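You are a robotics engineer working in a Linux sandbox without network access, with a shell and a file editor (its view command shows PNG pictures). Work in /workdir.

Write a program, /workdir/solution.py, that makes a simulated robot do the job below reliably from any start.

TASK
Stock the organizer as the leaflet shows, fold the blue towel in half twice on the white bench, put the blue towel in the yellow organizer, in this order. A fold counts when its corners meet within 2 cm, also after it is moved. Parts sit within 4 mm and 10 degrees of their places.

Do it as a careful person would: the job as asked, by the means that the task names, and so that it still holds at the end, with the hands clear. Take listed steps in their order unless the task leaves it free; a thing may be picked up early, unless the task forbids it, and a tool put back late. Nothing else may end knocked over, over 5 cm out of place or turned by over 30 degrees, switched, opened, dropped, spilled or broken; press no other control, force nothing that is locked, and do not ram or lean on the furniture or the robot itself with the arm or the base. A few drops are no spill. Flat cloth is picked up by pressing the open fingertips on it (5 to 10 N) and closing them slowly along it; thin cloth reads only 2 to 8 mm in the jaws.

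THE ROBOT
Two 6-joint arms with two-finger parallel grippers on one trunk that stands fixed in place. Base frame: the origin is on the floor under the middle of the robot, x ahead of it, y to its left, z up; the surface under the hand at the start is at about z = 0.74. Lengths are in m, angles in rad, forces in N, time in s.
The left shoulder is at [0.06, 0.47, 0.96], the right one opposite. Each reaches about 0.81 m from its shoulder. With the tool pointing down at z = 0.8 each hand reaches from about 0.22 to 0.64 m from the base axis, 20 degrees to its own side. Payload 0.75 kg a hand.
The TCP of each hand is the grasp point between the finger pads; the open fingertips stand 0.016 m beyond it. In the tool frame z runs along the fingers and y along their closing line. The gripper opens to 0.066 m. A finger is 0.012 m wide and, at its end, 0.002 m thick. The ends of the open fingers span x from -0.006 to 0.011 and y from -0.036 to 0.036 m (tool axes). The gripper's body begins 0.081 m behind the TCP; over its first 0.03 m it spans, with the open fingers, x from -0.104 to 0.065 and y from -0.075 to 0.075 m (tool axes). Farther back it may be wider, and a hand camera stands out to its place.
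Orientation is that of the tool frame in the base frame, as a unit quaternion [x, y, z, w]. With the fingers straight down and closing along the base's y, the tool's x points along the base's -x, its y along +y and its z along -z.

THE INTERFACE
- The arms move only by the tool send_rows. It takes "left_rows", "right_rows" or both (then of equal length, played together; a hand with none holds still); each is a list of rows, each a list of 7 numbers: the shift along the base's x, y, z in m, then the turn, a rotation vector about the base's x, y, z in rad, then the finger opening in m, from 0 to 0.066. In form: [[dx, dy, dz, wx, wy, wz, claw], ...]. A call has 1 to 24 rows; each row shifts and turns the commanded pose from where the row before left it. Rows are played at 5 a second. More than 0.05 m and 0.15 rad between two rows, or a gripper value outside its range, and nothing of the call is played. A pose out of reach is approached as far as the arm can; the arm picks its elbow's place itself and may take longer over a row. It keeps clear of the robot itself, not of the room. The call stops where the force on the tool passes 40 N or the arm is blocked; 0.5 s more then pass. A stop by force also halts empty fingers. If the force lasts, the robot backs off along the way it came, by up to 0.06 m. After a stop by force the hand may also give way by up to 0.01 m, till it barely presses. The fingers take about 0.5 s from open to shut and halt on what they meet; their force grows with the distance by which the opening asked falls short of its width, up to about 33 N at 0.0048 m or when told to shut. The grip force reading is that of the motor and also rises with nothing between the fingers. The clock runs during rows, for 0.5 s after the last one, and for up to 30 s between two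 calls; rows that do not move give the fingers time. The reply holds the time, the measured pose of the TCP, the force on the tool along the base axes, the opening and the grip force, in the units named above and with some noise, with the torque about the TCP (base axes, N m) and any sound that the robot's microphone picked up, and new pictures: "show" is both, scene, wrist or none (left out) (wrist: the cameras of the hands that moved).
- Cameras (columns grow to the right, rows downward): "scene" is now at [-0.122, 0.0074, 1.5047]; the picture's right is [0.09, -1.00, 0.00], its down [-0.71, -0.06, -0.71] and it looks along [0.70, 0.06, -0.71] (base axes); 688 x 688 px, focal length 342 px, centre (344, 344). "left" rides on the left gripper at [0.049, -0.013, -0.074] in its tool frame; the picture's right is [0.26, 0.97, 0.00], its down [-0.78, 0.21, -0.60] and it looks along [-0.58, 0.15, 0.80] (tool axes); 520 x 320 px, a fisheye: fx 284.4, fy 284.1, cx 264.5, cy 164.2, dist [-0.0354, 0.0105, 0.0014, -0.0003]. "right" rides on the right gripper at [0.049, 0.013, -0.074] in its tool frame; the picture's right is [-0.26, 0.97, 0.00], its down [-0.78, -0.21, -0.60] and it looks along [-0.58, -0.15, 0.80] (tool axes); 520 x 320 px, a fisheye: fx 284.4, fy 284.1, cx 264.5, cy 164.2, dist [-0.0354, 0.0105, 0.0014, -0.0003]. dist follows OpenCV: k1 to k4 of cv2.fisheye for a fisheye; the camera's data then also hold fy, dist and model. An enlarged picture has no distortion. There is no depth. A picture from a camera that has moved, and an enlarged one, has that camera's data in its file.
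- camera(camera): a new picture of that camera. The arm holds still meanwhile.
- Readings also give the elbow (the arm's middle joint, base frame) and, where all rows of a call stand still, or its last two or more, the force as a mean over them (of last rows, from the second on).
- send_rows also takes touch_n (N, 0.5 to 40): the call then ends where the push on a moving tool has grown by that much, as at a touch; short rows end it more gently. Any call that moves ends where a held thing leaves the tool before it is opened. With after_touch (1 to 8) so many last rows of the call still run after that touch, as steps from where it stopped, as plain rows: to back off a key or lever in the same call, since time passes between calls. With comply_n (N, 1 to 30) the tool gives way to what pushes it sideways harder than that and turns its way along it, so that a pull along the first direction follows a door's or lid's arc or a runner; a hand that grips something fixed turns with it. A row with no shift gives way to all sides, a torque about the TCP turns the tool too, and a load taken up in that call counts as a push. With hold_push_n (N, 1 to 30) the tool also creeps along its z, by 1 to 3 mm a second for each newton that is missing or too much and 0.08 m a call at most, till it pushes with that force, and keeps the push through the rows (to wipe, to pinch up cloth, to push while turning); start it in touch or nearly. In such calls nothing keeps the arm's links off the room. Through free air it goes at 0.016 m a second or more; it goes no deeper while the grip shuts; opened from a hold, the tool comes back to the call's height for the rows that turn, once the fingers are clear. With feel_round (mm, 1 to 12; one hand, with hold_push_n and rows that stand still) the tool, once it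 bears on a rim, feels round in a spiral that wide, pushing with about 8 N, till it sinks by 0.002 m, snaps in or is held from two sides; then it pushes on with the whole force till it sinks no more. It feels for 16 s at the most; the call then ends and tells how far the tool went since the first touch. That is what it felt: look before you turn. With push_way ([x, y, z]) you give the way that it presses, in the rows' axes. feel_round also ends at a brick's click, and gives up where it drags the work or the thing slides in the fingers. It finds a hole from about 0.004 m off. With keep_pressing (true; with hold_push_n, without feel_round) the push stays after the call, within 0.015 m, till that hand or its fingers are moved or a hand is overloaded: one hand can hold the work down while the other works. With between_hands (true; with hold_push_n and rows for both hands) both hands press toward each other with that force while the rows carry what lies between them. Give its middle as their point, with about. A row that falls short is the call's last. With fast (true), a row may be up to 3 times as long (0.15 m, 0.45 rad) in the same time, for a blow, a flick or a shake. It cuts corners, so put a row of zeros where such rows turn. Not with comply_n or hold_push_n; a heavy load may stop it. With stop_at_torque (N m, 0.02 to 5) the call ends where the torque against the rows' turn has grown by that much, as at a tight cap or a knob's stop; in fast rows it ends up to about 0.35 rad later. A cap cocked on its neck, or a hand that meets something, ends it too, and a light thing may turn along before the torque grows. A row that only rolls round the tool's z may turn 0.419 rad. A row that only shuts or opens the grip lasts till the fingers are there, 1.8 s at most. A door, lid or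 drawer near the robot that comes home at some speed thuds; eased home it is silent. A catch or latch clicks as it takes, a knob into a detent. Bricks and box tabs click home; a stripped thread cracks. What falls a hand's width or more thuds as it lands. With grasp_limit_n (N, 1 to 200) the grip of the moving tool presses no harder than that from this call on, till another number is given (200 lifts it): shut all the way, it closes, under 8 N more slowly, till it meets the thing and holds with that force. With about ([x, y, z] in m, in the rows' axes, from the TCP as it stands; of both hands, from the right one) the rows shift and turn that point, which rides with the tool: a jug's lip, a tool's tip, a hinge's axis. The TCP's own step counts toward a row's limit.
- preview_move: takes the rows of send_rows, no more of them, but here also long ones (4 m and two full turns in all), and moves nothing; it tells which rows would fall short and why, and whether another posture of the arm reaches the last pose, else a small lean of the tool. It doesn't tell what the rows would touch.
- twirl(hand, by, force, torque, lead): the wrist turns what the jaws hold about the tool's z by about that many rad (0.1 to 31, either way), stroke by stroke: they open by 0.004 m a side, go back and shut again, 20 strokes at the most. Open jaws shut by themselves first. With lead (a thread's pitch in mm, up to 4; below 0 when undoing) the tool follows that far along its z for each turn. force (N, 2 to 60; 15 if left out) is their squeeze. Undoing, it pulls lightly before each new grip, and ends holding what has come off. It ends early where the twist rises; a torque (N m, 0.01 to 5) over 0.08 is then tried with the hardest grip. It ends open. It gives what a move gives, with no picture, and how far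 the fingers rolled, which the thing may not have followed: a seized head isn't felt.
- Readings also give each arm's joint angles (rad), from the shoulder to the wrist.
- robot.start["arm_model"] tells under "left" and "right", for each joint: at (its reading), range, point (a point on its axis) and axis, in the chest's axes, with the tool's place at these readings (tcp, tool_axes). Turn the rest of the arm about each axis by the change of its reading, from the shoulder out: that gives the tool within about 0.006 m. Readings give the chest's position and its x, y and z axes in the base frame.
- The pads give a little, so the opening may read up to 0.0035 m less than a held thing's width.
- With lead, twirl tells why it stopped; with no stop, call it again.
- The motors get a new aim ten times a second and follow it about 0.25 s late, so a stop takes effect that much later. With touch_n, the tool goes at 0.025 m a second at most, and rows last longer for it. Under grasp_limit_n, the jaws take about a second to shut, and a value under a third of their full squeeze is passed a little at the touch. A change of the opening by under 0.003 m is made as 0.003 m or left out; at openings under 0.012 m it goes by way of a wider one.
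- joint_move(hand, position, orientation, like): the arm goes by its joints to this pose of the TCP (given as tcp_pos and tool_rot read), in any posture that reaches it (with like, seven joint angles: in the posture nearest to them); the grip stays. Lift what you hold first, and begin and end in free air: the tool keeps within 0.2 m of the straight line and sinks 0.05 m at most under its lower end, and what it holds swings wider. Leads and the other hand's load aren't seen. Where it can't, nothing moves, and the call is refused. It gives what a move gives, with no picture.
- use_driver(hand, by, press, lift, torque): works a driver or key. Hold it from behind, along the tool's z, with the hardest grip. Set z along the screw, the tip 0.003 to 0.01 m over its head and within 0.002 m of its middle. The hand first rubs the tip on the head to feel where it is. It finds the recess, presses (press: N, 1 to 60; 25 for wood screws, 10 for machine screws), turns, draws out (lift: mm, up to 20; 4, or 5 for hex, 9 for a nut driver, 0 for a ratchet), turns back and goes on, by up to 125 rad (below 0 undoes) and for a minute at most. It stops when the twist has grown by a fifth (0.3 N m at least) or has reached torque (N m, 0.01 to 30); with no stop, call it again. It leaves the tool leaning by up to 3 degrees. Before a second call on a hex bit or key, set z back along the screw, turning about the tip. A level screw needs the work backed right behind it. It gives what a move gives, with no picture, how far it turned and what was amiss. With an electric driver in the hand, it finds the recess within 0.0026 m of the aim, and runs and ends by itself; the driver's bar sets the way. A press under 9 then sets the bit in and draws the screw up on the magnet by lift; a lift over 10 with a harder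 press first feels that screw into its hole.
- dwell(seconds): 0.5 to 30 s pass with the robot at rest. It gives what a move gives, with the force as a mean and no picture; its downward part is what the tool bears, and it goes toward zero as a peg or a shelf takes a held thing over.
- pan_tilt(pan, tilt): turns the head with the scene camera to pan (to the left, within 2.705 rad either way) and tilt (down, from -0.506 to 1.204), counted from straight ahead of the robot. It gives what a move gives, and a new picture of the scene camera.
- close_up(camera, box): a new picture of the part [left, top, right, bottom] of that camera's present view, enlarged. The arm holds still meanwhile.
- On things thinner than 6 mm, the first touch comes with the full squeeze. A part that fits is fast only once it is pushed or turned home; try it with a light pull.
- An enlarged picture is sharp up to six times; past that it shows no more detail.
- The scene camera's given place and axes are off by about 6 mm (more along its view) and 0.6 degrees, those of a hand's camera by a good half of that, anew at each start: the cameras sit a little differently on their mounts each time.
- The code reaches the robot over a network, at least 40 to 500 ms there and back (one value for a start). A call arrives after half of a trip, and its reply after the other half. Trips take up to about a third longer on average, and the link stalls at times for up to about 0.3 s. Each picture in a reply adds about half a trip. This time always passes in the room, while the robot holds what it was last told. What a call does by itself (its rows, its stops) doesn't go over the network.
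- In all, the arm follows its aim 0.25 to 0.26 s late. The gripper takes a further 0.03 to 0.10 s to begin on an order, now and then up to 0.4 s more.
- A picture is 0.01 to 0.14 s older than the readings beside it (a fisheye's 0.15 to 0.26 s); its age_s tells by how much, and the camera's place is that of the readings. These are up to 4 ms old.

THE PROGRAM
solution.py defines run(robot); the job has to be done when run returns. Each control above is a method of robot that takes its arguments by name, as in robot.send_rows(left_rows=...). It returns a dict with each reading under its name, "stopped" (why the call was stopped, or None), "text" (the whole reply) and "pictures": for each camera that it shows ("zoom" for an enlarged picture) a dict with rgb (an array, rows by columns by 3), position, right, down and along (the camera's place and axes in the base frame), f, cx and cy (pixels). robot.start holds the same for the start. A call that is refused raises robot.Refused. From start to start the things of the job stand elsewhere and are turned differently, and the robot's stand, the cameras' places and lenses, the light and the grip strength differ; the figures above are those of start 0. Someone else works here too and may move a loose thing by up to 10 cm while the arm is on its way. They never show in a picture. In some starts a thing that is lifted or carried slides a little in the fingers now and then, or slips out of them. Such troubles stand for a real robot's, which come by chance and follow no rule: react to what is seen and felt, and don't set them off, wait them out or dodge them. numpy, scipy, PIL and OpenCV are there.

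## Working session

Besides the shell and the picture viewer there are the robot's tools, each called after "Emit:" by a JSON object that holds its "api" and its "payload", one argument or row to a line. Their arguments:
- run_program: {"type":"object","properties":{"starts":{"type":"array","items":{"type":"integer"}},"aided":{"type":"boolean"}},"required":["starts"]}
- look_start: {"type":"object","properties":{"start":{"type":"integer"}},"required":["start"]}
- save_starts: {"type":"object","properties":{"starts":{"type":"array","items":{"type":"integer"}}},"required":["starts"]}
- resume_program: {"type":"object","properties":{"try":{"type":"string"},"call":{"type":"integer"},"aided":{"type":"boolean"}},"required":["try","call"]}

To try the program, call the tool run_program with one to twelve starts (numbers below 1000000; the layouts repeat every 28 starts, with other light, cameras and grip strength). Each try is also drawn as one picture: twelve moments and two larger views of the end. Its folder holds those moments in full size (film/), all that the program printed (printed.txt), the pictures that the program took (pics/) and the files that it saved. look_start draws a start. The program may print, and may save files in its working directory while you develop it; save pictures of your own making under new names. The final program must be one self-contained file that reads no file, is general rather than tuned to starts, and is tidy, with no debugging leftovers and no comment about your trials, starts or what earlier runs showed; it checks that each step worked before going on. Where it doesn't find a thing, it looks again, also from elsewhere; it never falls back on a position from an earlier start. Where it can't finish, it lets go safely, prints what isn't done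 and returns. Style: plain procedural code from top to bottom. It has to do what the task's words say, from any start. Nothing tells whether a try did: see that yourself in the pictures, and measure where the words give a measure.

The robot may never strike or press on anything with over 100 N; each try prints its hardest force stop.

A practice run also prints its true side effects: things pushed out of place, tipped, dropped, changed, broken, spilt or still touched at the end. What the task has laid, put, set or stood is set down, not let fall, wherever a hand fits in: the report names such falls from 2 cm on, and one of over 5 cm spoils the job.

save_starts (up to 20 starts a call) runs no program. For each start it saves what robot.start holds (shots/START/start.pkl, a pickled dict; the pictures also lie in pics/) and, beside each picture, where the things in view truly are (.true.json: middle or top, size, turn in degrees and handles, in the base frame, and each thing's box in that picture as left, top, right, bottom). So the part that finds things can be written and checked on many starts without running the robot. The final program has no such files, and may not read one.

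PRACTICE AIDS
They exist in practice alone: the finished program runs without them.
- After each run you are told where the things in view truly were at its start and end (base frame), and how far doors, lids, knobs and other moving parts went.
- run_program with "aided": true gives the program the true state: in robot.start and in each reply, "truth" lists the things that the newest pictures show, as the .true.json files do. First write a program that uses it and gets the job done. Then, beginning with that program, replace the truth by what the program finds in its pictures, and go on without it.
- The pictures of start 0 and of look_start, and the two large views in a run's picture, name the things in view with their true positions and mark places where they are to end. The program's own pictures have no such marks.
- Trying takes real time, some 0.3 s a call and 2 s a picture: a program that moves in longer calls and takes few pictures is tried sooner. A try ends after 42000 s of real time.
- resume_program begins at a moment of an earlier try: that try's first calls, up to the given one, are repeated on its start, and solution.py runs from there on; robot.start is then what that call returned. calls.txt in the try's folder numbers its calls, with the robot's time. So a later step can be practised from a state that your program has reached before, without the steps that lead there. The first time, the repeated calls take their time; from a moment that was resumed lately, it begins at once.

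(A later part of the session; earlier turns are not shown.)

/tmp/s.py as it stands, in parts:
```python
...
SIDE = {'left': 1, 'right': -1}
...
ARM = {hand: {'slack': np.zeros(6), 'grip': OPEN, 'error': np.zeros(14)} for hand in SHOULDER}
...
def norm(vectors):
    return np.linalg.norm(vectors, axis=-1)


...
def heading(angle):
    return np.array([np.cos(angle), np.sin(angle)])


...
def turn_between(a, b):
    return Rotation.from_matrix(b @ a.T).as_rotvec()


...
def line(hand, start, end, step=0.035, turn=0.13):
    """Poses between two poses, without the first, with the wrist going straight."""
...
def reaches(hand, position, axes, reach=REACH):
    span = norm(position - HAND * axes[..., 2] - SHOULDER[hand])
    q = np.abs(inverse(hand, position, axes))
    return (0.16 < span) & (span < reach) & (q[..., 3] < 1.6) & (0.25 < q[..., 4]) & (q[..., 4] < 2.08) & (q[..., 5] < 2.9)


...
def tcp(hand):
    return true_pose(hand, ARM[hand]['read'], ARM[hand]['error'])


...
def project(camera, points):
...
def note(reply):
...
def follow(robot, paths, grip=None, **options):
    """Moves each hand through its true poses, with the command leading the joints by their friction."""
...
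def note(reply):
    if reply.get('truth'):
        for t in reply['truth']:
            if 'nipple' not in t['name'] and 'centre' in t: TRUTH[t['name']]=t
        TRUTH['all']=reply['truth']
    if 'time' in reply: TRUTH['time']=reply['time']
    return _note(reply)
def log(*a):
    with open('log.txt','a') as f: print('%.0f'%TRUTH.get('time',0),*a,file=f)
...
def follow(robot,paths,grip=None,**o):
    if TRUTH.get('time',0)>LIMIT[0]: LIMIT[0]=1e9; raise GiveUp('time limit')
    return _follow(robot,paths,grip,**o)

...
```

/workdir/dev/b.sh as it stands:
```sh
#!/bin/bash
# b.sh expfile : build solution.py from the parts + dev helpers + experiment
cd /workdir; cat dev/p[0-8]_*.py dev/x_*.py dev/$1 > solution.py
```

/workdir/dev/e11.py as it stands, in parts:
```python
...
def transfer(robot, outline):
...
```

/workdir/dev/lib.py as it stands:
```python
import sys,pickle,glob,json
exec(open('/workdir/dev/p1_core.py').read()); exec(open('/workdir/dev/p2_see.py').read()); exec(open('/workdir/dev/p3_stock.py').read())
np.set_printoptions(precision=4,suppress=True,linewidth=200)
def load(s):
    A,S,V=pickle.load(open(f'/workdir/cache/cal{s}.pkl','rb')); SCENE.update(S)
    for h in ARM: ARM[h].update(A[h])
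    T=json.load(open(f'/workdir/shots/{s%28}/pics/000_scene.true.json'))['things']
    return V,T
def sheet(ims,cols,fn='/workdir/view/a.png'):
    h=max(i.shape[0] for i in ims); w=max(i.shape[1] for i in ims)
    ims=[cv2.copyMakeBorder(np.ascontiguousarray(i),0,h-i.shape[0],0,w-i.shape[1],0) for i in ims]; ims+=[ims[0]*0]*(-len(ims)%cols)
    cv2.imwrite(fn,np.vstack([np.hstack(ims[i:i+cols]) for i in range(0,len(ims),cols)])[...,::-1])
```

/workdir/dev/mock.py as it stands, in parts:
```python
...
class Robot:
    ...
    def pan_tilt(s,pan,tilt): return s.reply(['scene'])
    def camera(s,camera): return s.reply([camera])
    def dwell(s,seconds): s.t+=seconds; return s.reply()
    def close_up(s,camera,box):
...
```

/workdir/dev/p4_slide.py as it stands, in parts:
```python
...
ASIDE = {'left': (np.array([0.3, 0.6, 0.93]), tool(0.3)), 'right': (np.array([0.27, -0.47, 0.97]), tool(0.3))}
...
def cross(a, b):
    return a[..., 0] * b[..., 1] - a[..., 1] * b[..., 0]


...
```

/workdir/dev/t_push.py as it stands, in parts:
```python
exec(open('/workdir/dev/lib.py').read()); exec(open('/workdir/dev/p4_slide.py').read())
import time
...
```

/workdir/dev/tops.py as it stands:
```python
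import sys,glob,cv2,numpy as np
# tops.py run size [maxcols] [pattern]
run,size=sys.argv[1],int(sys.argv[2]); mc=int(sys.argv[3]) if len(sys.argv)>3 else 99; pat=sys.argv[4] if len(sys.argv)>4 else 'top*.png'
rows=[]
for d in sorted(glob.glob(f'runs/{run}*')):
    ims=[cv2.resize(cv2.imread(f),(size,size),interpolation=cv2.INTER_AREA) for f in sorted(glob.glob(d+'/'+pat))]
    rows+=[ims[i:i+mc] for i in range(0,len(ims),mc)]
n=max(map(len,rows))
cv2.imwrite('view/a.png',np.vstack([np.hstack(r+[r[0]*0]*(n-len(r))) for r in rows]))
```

View /workdir/view/a.png

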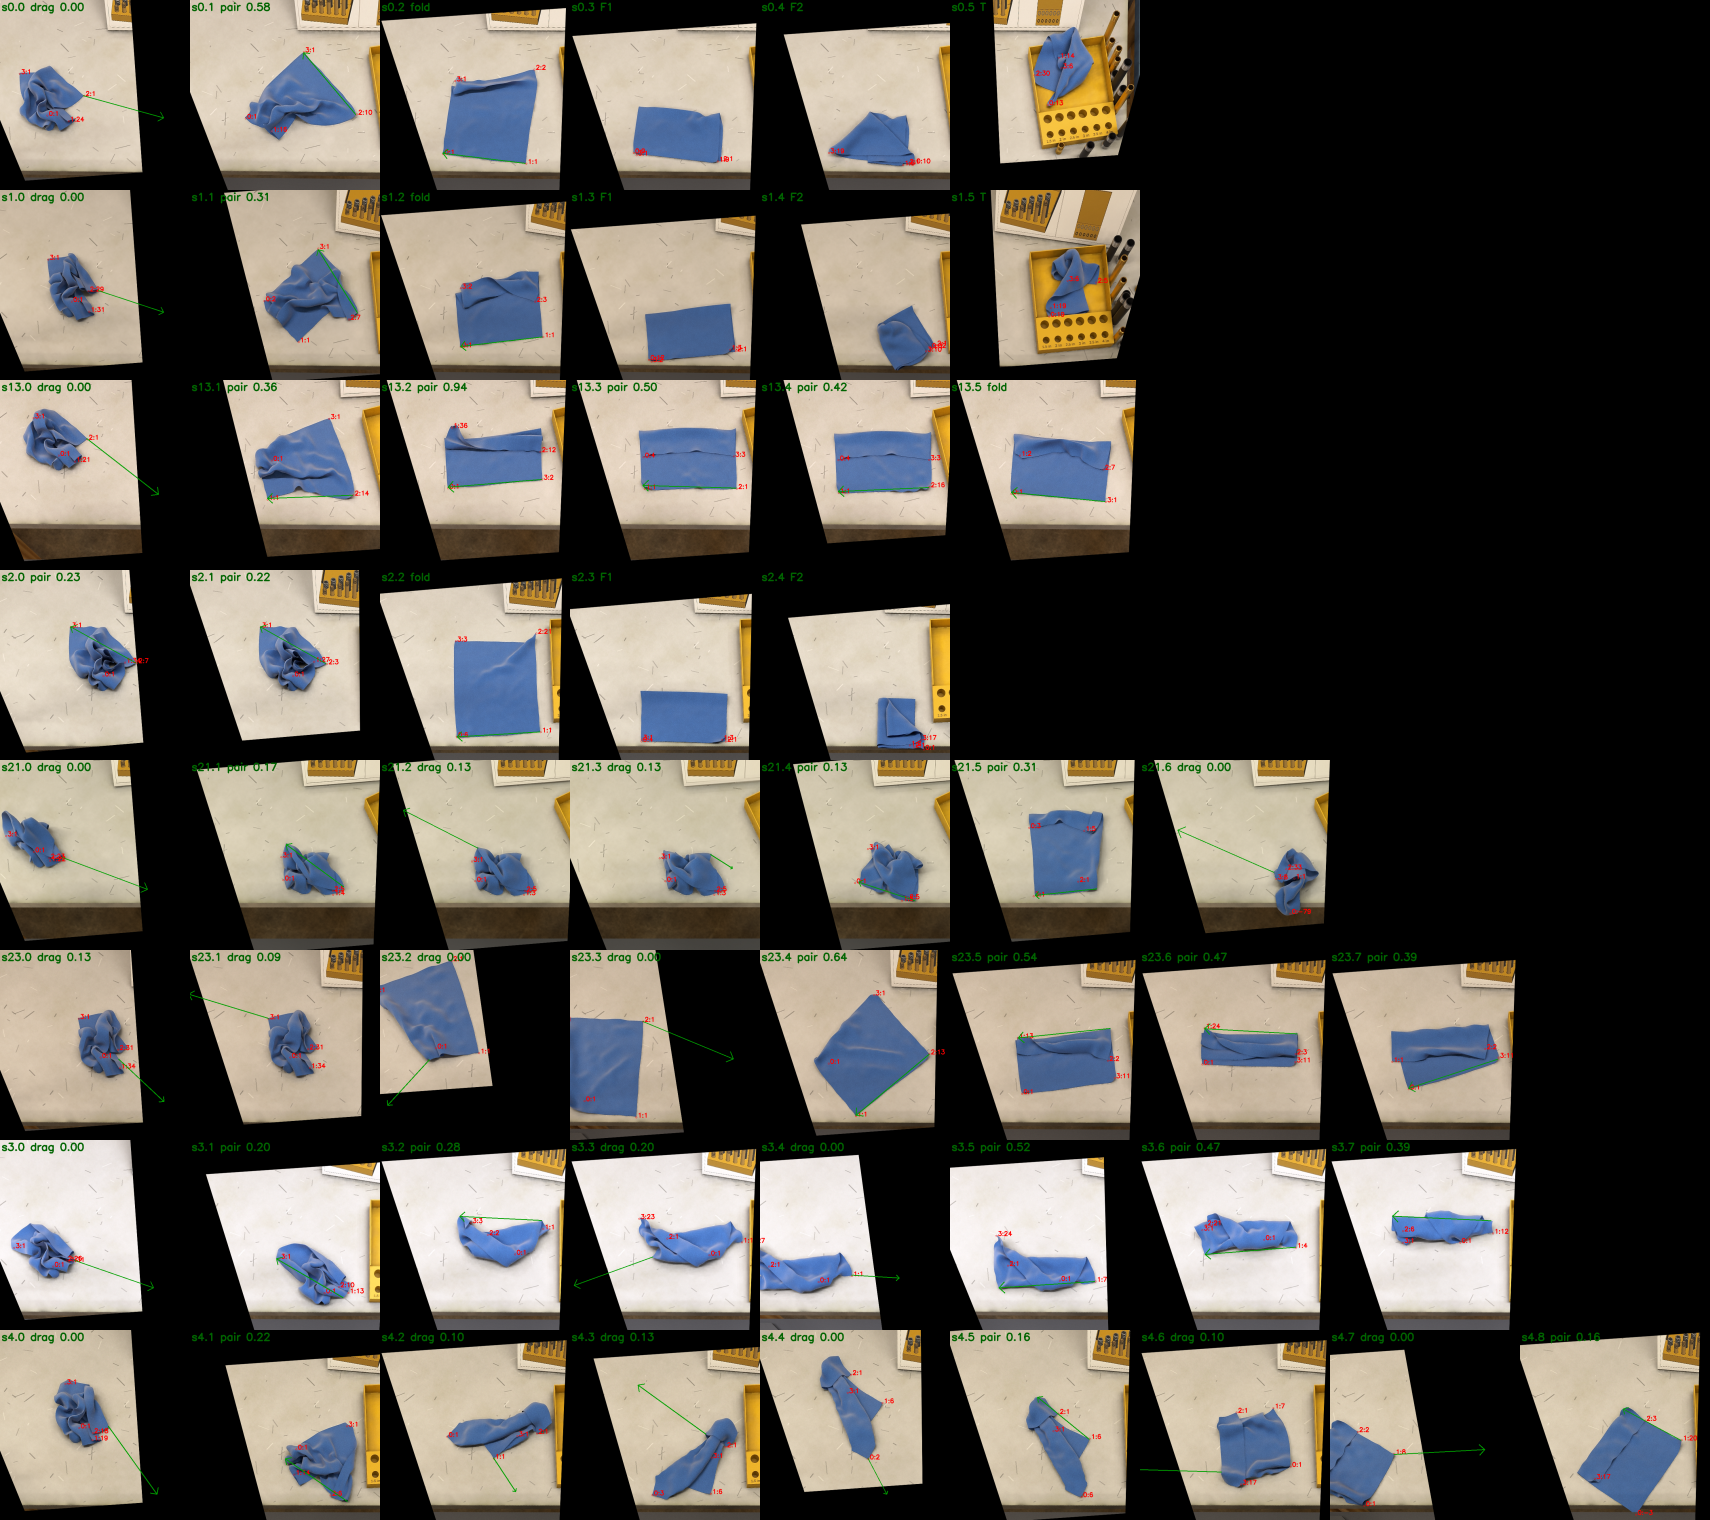

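```bash
cd /workdir && python3 dev/tops.py 026_start[6-9] 190 9; for s in 13 21 23; do echo == $s; grep "LOOK\|lying\|FOLD\|STOP\|placed.*-" runs/026_start$s/log.txt | cut -c1-170; done
```

```text
== 13
128 LOOK area 0.30 [190] ['118', '106'] [[64, 28], [40, 52]]
164 LOOK area 0.66 [297] ['93', '121'] [[88, 76], [40, 28]]
175   STOP stopped in row 4 (right hand): the held thing left the tool; the commanded pose is now the
200    lying ([475, 293], '92', [304, 112], 'c0[-3,1,-1]') ([507, -32], '100', [112, 304], 'c3[-1,-1,0]') [327]
210 LOOK area 0.58 [326] ['93', '101'] [[304, 160], [160, 292]]
247    lying ([491, 281], '128', [52, 100], 'c1[-16,-15,-1]') ([471, -48], '95', [136, 148], 'c2[1,-2,-1]') [329]
256 LOOK area 0.69 [325] ['126', '97'] [[52, 184], [196, 160]]
304 LOOK area 0.68 [314] ['109', '117'] [[88, 196], [28, 64]]
340    lying ([458, 316], '92', [40, 112], 'c0[-3,1,-1]') ([426, -10], '86', [292, 304], 'c3[-1,-2,-1]') [327]
349 LOOK area 0.68 [327] ['93', '87'] [[52, 196], [208, 304]]
360   STOP stopped in row 3 (right hand): the held thing left the tool; the commanded pose is now the
381    lying ([415, 310], '126', [52, 124], 'c1[-11,-6,-1]') ([403, -13], '105', [256, 292], 'c2[-2,-3,5]') [323]
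386    placed [-2, 1, 0] [0, -2, 0] [0.0014, 0.0014] 0-1[16,-6,21] 3-2[13,19,7]
== 21
107   STOP stopped in row 7 (left hand): the force on the tool passed its limit at 40 N (the readings
120   STOP stopped in row 4 (left hand): the force on the tool passed its limit at 40 N (the readings
139 LOOK area 0.22 [179] ['125', '111'] [[16, 28], [100, 40]]
162    placed [0, 0, 2] [0.0019] 2-1[9,-1,2]
170 LOOK area 0.25 [197] ['118', '119'] [[8, 112], [52, 28]]
197 LOOK area 0.25 [192] ['122', '117'] [[8, 52], [64, 28]]
220   STOP stopped in row 5 (left hand): the held thing left the tool; the commanded pose is now the 
228 LOOK area 0.24 [194] ['120', '117'] [[8, 88], [64, 28]]
256 LOOK area 0.29 [205] ['108', '105'] [[76, 52], [64, 64]]
307    lying ([359, 244], '90', [184, 172], 'c3[-4,12,-1]') ([377, 30], '108', [52, 112], 'c2[39,63,-1]') [214]
308    lying ([378, 233], '90', [184, 184], 'c3[-3,12,-1]') ([401, 21], '106', [64, 160], 'c2[26,69,-1]') [213]
318 LOOK area 0.66 [215] ['91', '105'] [[184, 280], [64, 160]]
350   STOP stopped in row 8 (left hand): the held thing left the tool; the commanded pose is now the 
351   STOP stopped in row 1 (left hand): the held thing left the tool; the commanded pose is now the 
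361 LOOK area 0.20 [50] ['123', '116'] [[52, 40], [76, 40]]
379   STOP stopped in row 6 (left hand): the held thing left the tool; the commanded pose is now the 
== 23
99 LOOK area 0.26 [147] ['139', '66'] [[40, 52], [28, 52]]
123 LOOK area 0.27 [143] ['140', '69'] [[28, 64], [52, 52]]
152 LOOK area 0.76 [171] ['127', '92'] [[64, 88], [220, 88]]
192 LOOK area 0.84 [234] ['123', '93'] [[64, 136], [304, 184]]
219 LOOK area 0.89 [330] ['93', '111'] [[304, 208], [268, 40]]
252    lying ([351, 281], '100', [196, 124], 'c0[-4,-1,-1]') ([402, -38], '126', [28, 76], 'c3[2,-4,9]') [323]
261 LOOK area 0.62 [319] ['99', '125'] [[172, 172], [28, 280]]
293    lying ([457, 305], '130', [196, 172], 'c0[6,9,-1]') ([451, -14], '112', [160, 232], 'c3[-9,1,9]') [319]
301 LOOK area 0.37 [317] ['104', '127'] [[304, 100], [28, 220]]
338    lying ([369, 256], '99', [268, 112], 'c0[-1,1,-1]') ([469, -56], '122', [40, 88], 'c3[-10,0,11]') [328]
346 LOOK area 0.59 [325] ['99', '125'] [[232, 88], [40, 40]]
355   STOP stopped in row 4 (right hand): the held thing left the tool; the commanded pose is now the
377    lying ([365, 320], '96', [304, 112], 'c1[-3,-1,0]') ([336, -12], '93', [232, 304], 'c2[0,-3,-1]') [333]
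```

View /workdir/view/a.png

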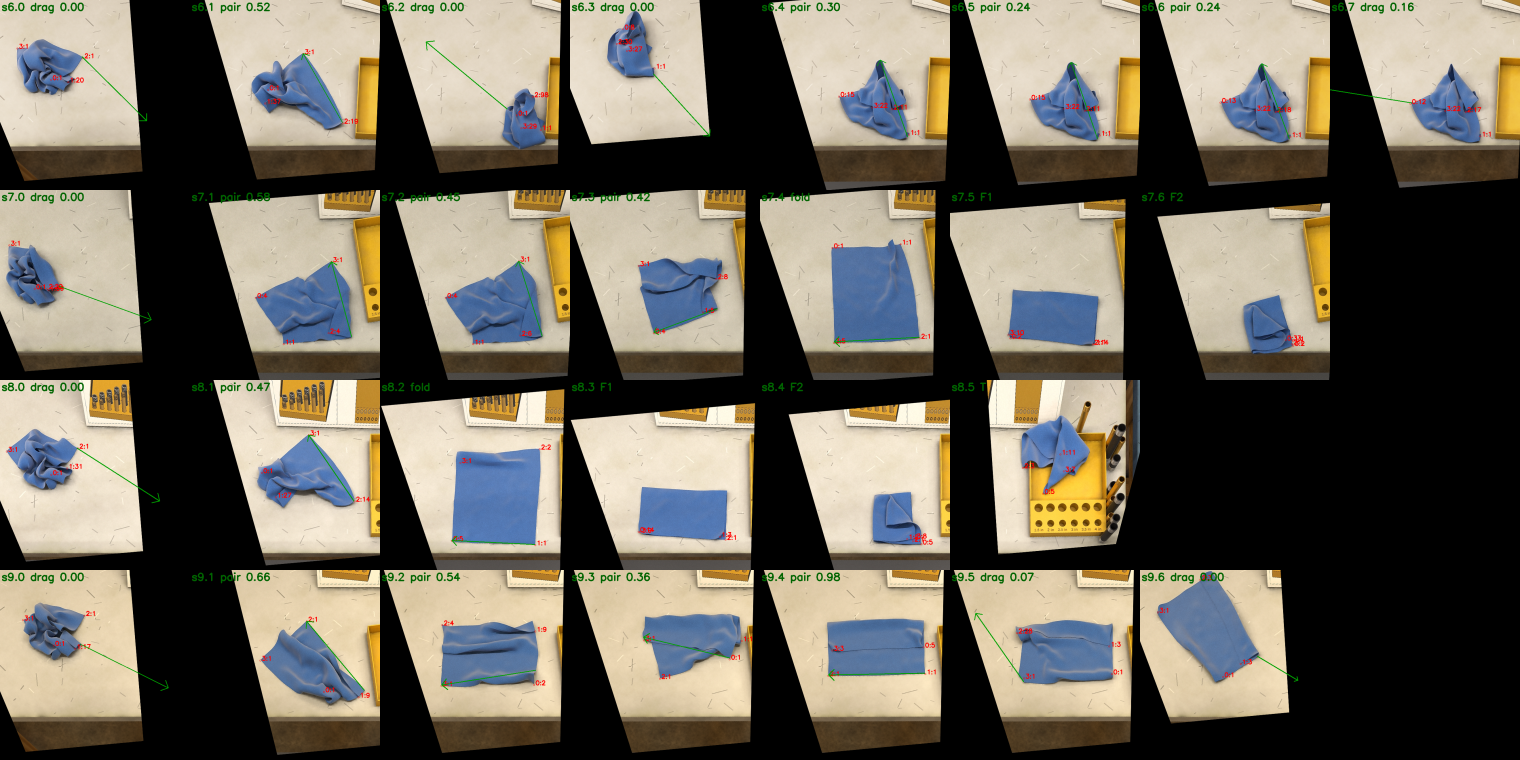

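```bash
cd /workdir && cat > dev/cz.py <<'EOF'
# cz.py RUN tag half size cols [starts]: top-down crops round the true corners (pairs merged) from top*.pkl
import sys; exec(open('/workdir/dev/lib.py').read())
run,tag,half,size,cols=sys.argv[1],sys.argv[2],float(sys.argv[3]),int(sys.argv[4]),int(sys.argv[5]); starts=sys.argv[6].split(',') if len(sys.argv)>6 else ['*']
ims=[]
for s in starts:
  for fn in sorted(glob.glob(f'/workdir/runs/{run}_start{s}/top*.pkl')):
    d=pickle.load(open(fn,'rb'))
    if d['tag']!=tag: continue
    T=d['tc']; done=[]
    for k in np.argsort(-T[:,1]):
        if any(norm(T[k]-q)<0.07 for q in done): continue
        done.append(T[k]); mid=T[k]
        px=project(d['cam'],np.array([mid+half*(a*d['cam']['axes'][:,0]+b*d['cam']['axes'][:,1]) for a,b in((-1,-1),(1,1))]))
        sc=size/(px[1,0]-px[0,0]); M=np.array([[sc,0,-sc*px[0,0]],[0,sc,-sc*px[0,1]]])
        im=cv2.warpAffine(d['cam']['rgb'],M,(size,size),flags=cv2.INTER_CUBIC); im=(255*(im/255.)**0.8).astype(np.uint8)
        for j,p in enumerate(project(d['cam'],T)):
            u=(M@np.r_[p,1]).astype(int); cv2.circle(im,tuple(u),2,(255,0,0),-1); cv2.putText(im,'%d:%d'%(j,1e3*(T[j,2]-.74)),(u[0]+4,u[1]),0,0.45,(255,0,0),1)
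        cv2.putText(im,fn.split('start')[1][:-4],(3,14),0,0.45,(0,120,0),1); ims.append(im)
sheet(ims,cols)
EOF
python3 dev/cz.py 026 F1 0.05 260 6 0,1,2,7,8; ls runs/026_start8/pics | tr '\n' ' '; cat runs/026_start8/calls.txt | sed -n 40,80p | cut -c1-120; grep "edge" runs/026_start[01278]/log.txt | cut -c9-60 | paste - - - - 
```

```text
000_left.json 000_left.png 000_right.json 000_right.png 000_scene.json 000_scene.png 002_scene.json 002_scene.png 003_left.json 003_left.png 004_right.json 004_right.png 005_zoom.json 005_zoom.png 006_zoom.json 006_zoom.png 007_zoom.json 007_zoom.png 015_zoom.json 015_zoom.png 016_zoom.json 016_zoom.png 017_left.json 017_left.png 032_zoom.json 032_zoom.png 033_right.json 033_right.png 040_left.json 040_left.png 051_zoom.json 051_zoom.png 053_zoom.json 053_zoom.png 056_zoom.json 056_zoom.png 062_zoom.json 062_zoom.png 063_right.json 063_right.png 070_right.json 070_right.png 071_zoom.json 071_zoom.png 072_left.json 072_left.png 078_left.json 078_left.png 079_zoom.json 079_zoom.png 083_zoom.json 083_zoom.png 086_zoom.json 086_zoom.png 088_zoom.json 088_zoom.png 096_zoom.json 096_zoom.png 097_left.json 097_left.png 103_left.json 103_left.png 104_zoom.json 104_zoom.png 107_zoom.json 107_zoom.png 115_zoom.json 115_zoom.png 116_right.json 116_right.png 124_right.json 124_right.png 130_right.json 130_right.png 131_zoom.json 131_zoom.png 133_zoom.json 133_zoom.png 138_zoom.json 138_zoom.png 147_zoom.json 147_zoom.png 150_zoom.json 150_zoom.png 154_zoom.json 154_zoom.png 157_zoom.json 157_zoom.png 161_zoom.json 161_zoom.png 40 106.5 s send_rows
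41 106.6 s close_up
42 108.0 s send_rows
43 108.2 s close_up
44 110.1 s send_rows
45 112.0 s send_rows
46 113.3 s send_rows
47 116.8 s send_rows
48 117.0 s close_up
49 121.9 s send_rows
50 123.1 s send_rows
51 124.2 s send_rows
52 131.1 s send_rows
53 132.2 s send_rows
54 132.4 s camera
55 132.7 s close_up
56 135.5 s send_rows
57 136.7 s send_rows
58 137.8 s send_rows
59 139.5 s send_rows
60 140.6 s send_rows
61 140.8 s camera
62 141.1 s close_up
63 142.5 s send_rows
64 144.8 s send_rows
65 146.5 s dwell
66 146.7 s close_up
67 149.8 s send_rows
68 149.9 s close_up
69 152.4 s send_rows
70 152.6 s close_up
71 154.2 s send_rows
72 156.6 s send_rows
73 158.2 s send_rows
74 159.1 s send_rows
75 160.5 s send_rows
76 165.1 s send_rows
77 165.2 s close_up
78 168.4 s send_rows
79 169.6 s send_rows
80 170.7 s send_rows
_start0/log.txt:158       edge -1 [8] -0.01 43	_start0/log.txt:158       edge 1 [22] -0.01 16	_start0/log.txt:168       edge -1 [9] -0.03 10	_start0/log.txt:168       edge 1 [29] -0.01 12
_start0/log.txt:209       edge -1 [16] 0.03 43	_start0/log.txt:209       edge 1 [29] 0.00 9	_start0/log.txt:242       edge -1 [-1] -0.24 28	_start0/log.txt:242       edge 1 [27] -0.03 1
_start1/log.txt:114       edge -1 [10] 0.05 12	_start1/log.txt:114       edge 1 [19] -0.03 33	_start1/log.txt:126       edge -1 [19] 0.00 9	_start1/log.txt:126       edge 1 [2] 0.09 24
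_start1/log.txt:162       edge -1 [-3] -0.30 0	_start1/log.txt:162       edge 1 [-3] -0.30 0	_start1/log.txt:188       edge -1 [2] -0.30 45	_start1/log.txt:188       edge 1 [1] 0.30 20
_start2/log.txt:102       edge -1 [11] -0.03 30	_start2/log.txt:102       edge 1 [-3] -0.30 0	_start2/log.txt:114       edge -1 [-3] -0.30 0	_start2/log.txt:114       edge 1 [-3] -0.30 0
_start2/log.txt:157       edge -1 [-3] -0.30 0	_start2/log.txt:157       edge 1 [23] 0.06 10	_start7/log.txt:220       edge -1 [-3] -0.30 0	_start7/log.txt:220       edge 1 [-3] -0.30 0
_start7/log.txt:228       edge -1 [16] -0.03 58	_start7/log.txt:228       edge 1 [24] -0.03 3	_start7/log.txt:264       edge -1 [26] -0.03 2	_start7/log.txt:264       edge 1 [22] 0.02 5
_start7/log.txt:289       edge -1 [-3] -0.24 17	_start7/log.txt:289       edge 1 [23] 0.14 5	_start8/log.txt:132       edge -1 [13] -0.01 36	_start8/log.txt:132       edge 1 [19] -0.01 15
_start8/log.txt:141       edge -1 [-3] -0.30 0	_start8/log.txt:141       edge 1 [18] 0.26 4	_start8/log.txt:175       edge -1 [25] -0.07 62	_start8/log.txt:175       edge 1 [29] 0.03 7
_start8/log.txt:218       edge -1 [-3] -0.24 9	_start8/log.txt:218       edge 1 [-3] -0.30 0		
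```

View /workdir/view/a.png

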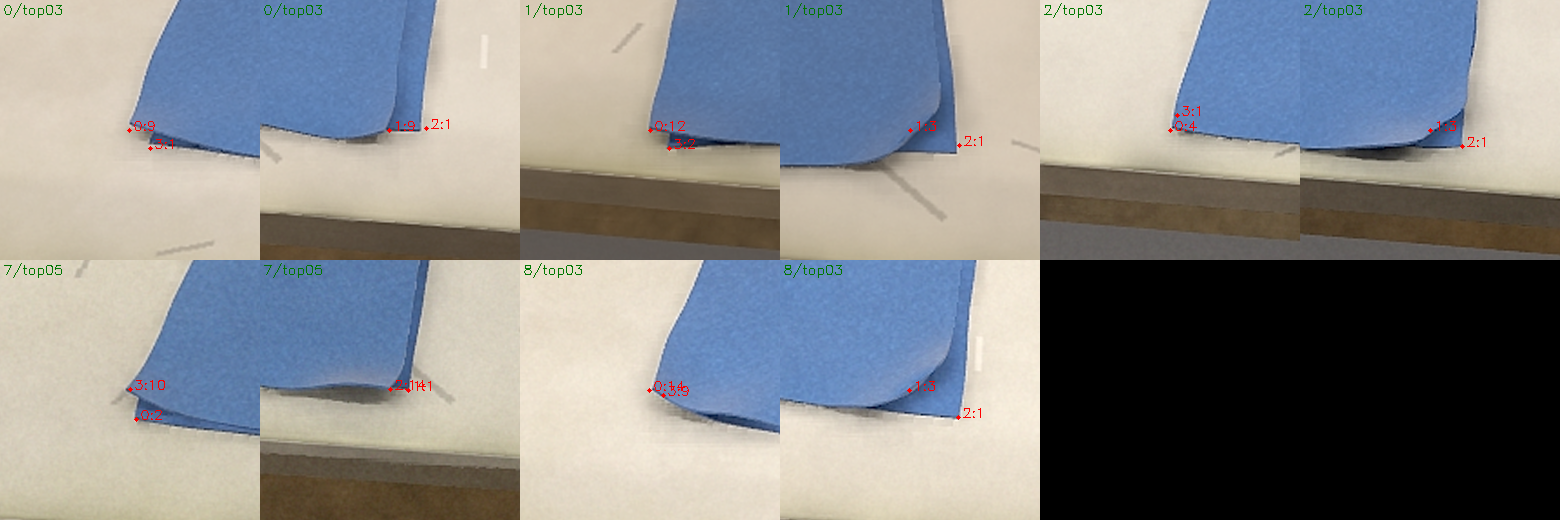

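```bash
cd /workdir
cat > dev/e13.py <<'EOF'

def face(direction, roll, flip):
    z = np.r_[np.sin(roll) * heading(direction), -np.cos(roll)]; y = flip * np.r_[np.cos(roll) * heading(direction), np.sin(roll)]
    return np.column_stack([np.cross(y, z), y, z])
def run(robot):
    note(robot.start)
    def rows(hand, tip, axes):
        P = line(hand, ARM[hand]['read'], (tip - 0.016 * axes[:, 2], axes), 0.3, 0.8); P = [ARM[hand]['read']] + P
        return [[*map(float, b[0] - a[0]), *map(float, turn_between(a[1], b[1])), 0.036] for a, b in zip(P, P[1:])]
    follow(robot, {h: line(h, tcp(h), ASIDE[h], 0.048) for h in ARM})
    seen = {}
    def ask(**kw):
        n = max(map(len, kw.values())); kw = {k: v + [[0, 0, 0, 0, 0, 0, 0.036]] * (n - len(v)) for k, v in kw.items()}
        t = robot.preview_move(**kw)['text']; key = ''.join(c for c in t if not c.isdigit())
        if key not in seen: seen[key] = len(seen); log('TEXT', seen[key], t)
        return seen[key]
    for hand, ys in (('right', (-0.02, 0.05, 0.12)), ('left', (0.16, 0.24, 0.36))):
        for x in (0.19, 0.24, 0.34):
            for y in ys:
                out = []
                for d in (0, 0.4, 0.8, 1.2):
                    for flip in (1, -1):
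                        A = face(-SIDE[hand] * d, 0.7, flip); tip = np.array([x, y, 0.738])
                        out.append('%d%s' % (ask(**{hand + '_rows': rows(hand, tip, A)}), '+' if reaches(hand, tip - 0.016 * A[:, 2], A) else '-'))
                log(hand, x, y, *out)
    for x in (0.24, 0.4):
        for w in (0.1, 0.12, 0.14):
            out = []
            for fl, fr in ((1, 1), (1, -1), (-1, 1), (-1, -1)):
                out.append(ask(left_rows=rows('left', np.array([x, 0.04 + w, 0.745]), face(-0.785, 0.7, fl)), right_rows=rows('right', np.array([x, 0.04, 0.745]), face(0.785, 0.7, fr))))
            log('both', x, w, out)
    robot.pan_tilt(pan=0.0, tilt=1.2)
EOF
dev/b.sh e13.py && sed -i 's/    def dwell(s,seconds)/    def preview_move(s,**k): return {"text":"ok"}\n    def dwell(s,seconds)/' dev/mock.py && python3 dev/mock.py 24 && head -30 /tmp/mock/999_start24/log.txt
```

```text
mock ok: calls 2 sim s 3 pics 1
3 TEXT 0 ok
3 right 0.19 -0.02 0+ 0+ 0+ 0+ 0- 0- 0- 0-
3 right 0.19 0.05 0+ 0+ 0+ 0+ 0+ 0+ 0- 0-
3 right 0.19 0.12 0- 0- 0- 0+ 0- 0+ 0- 0-
3 right 0.24 -0.02 0+ 0+ 0+ 0+ 0- 0- 0- 0-
3 right 0.24 0.05 0+ 0+ 0+ 0+ 0+ 0+ 0- 0-
3 right 0.24 0.12 0- 0- 0- 0+ 0- 0+ 0- 0-
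3 right 0.34 -0.02 0+ 0+ 0+ 0+ 0- 0- 0- 0-
3 right 0.34 0.05 0- 0+ 0- 0+ 0- 0- 0- 0-
3 right 0.34 0.12 0- 0- 0- 0+ 0+ 0+ 0- 0-
3 left 0.19 0.16 0+ 0+ 0- 0- 0- 0- 0- 0-
3 left 0.19 0.24 0+ 0+ 0- 0- 0- 0- 0- 0-
3 left 0.19 0.36 0- 0- 0- 0- 0- 0- 0- 0-
3 left 0.24 0.16 0+ 0+ 0- 0- 0- 0- 0- 0-
3 left 0.24 0.24 0+ 0+ 0- 0- 0- 0- 0- 0-
3 left 0.24 0.36 0- 0- 0- 0- 0- 0- 0- 0-
3 left 0.34 0.16 0+ 0+ 0- 0- 0- 0- 0- 0-
3 left 0.34 0.24 0- 0- 0- 0- 0- 0- 0- 0-
3 left 0.34 0.36 0- 0- 0- 0- 0- 0- 0- 0-
3 both 0.24 0.1 [0, 0, 0, 0]
3 both 0.24 0.12 [0, 0, 0, 0]
3 both 0.24 0.14 [0, 0, 0, 0]
3 both 0.4 0.1 [0, 0, 0, 0]
3 both 0.4 0.12 [0, 0, 0, 0]
3 both 0.4 0.14 [0, 0, 0, 0]
```

Emit:
{"api": "run_program", "payload": {
  "starts": [24],
  "aided": true
}}

```text
start 24: the program ran to its end; ended at 50 s after 170 calls; force stops 0; side effects: none; picture: runs/027_start24/film.png
truly, at the start (base frame, m): yellow organizer middle [0.429, -0.008, 0.755], turned -86.0 degrees; brass pipe nipple middle [0.32, -0.368, 0.759], turned -78.0 degrees; brass pipe nipple middle [0.329, -0.413, 0.765], turned 70.0 degrees; brass pipe nipple middle [0.268, -0.325, 0.772], turned -122.0 degrees; brass pipe nipple middle [0.41, -0.272, 0.778], turned -138.0 degrees; brass pipe nipple middle [0.51, -0.363, 0.784], turned -56.0 degrees; brass pipe nipple middle [0.334, -0.273, 0.791], turned -104.0 degrees; black pipe nipple middle [0.356, -0.465, 0.759], turned -126.0 degrees; black pipe nipple middle [0.385, -0.405, 0.765], turned 13.0 degrees; black pipe nipple middle [0.411, -0.21, 0.772], turned 101.0 degrees; black pipe nipple middle [0.572, -0.377, 0.778], turned -107.0 degrees; black pipe nipple middle [0.294, -0.224, 0.784], turned -126.0 degrees; black pipe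 nipple middle [0.586, -0.214, 0.791], turned -108.0 degrees; blue towel middle [0.409, 0.237, 0.755], its own corners [[0.368, 0.234, 0.741], [0.315, 0.178, 0.764], [0.418, 0.12, 0.742], [0.54, 0.298, 0.741]], 35% lying open; white bench top [0.545, 0.065, 0.74], turned -90.0 degrees; yellow organizer top [0.484, -0.004, 0.744], turned -86.0 degrees
truly, at the end (base frame, m): yellow organizer middle [0.429, -0.008, 0.755], turned -86.0 degrees; brass pipe nipple middle [0.32, -0.368, 0.759], turned -78.0 degrees; brass pipe nipple middle [0.329, -0.413, 0.765], turned 70.0 degrees; brass pipe nipple middle [0.268, -0.325, 0.772], turned -122.0 degrees; brass pipe nipple middle [0.41, -0.272, 0.778], turned -138.0 degrees; brass pipe nipple middle [0.51, -0.363, 0.784], turned -56.0 degrees; brass pipe nipple middle [0.334, -0.273, 0.791], turned -104.0 degrees; black pipe nipple middle [0.356, -0.465, 0.759], turned -126.0 degrees; black pipe nipple middle [0.385, -0.405, 0.765], turned 13.0 degrees; black pipe nipple middle [0.411, -0.21, 0.772], turned 101.0 degrees; black pipe nipple middle [0.572, -0.377, 0.778], turned -107.0 degrees; black pipe nipple middle [0.294, -0.224, 0.784], turned -126.0 degrees; black pipe nipple middle [0.586, -0.214, 0.791], turned -108.0 degrees; blue towel middle [0.409, 0.237, 0.755], its own corners [[0.368, 0.234, 0.741], [0.315, 0.178, 0.764], [0.418, 0.12, 0.742], [0.54, 0.298, 0.741]], 35% lying open; white bench top [0.545, 0.065, 0.74], turned -90.0 degrees; yellow organizer top [0.484, -0.004, 0.744], turned -86.0 degrees
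```

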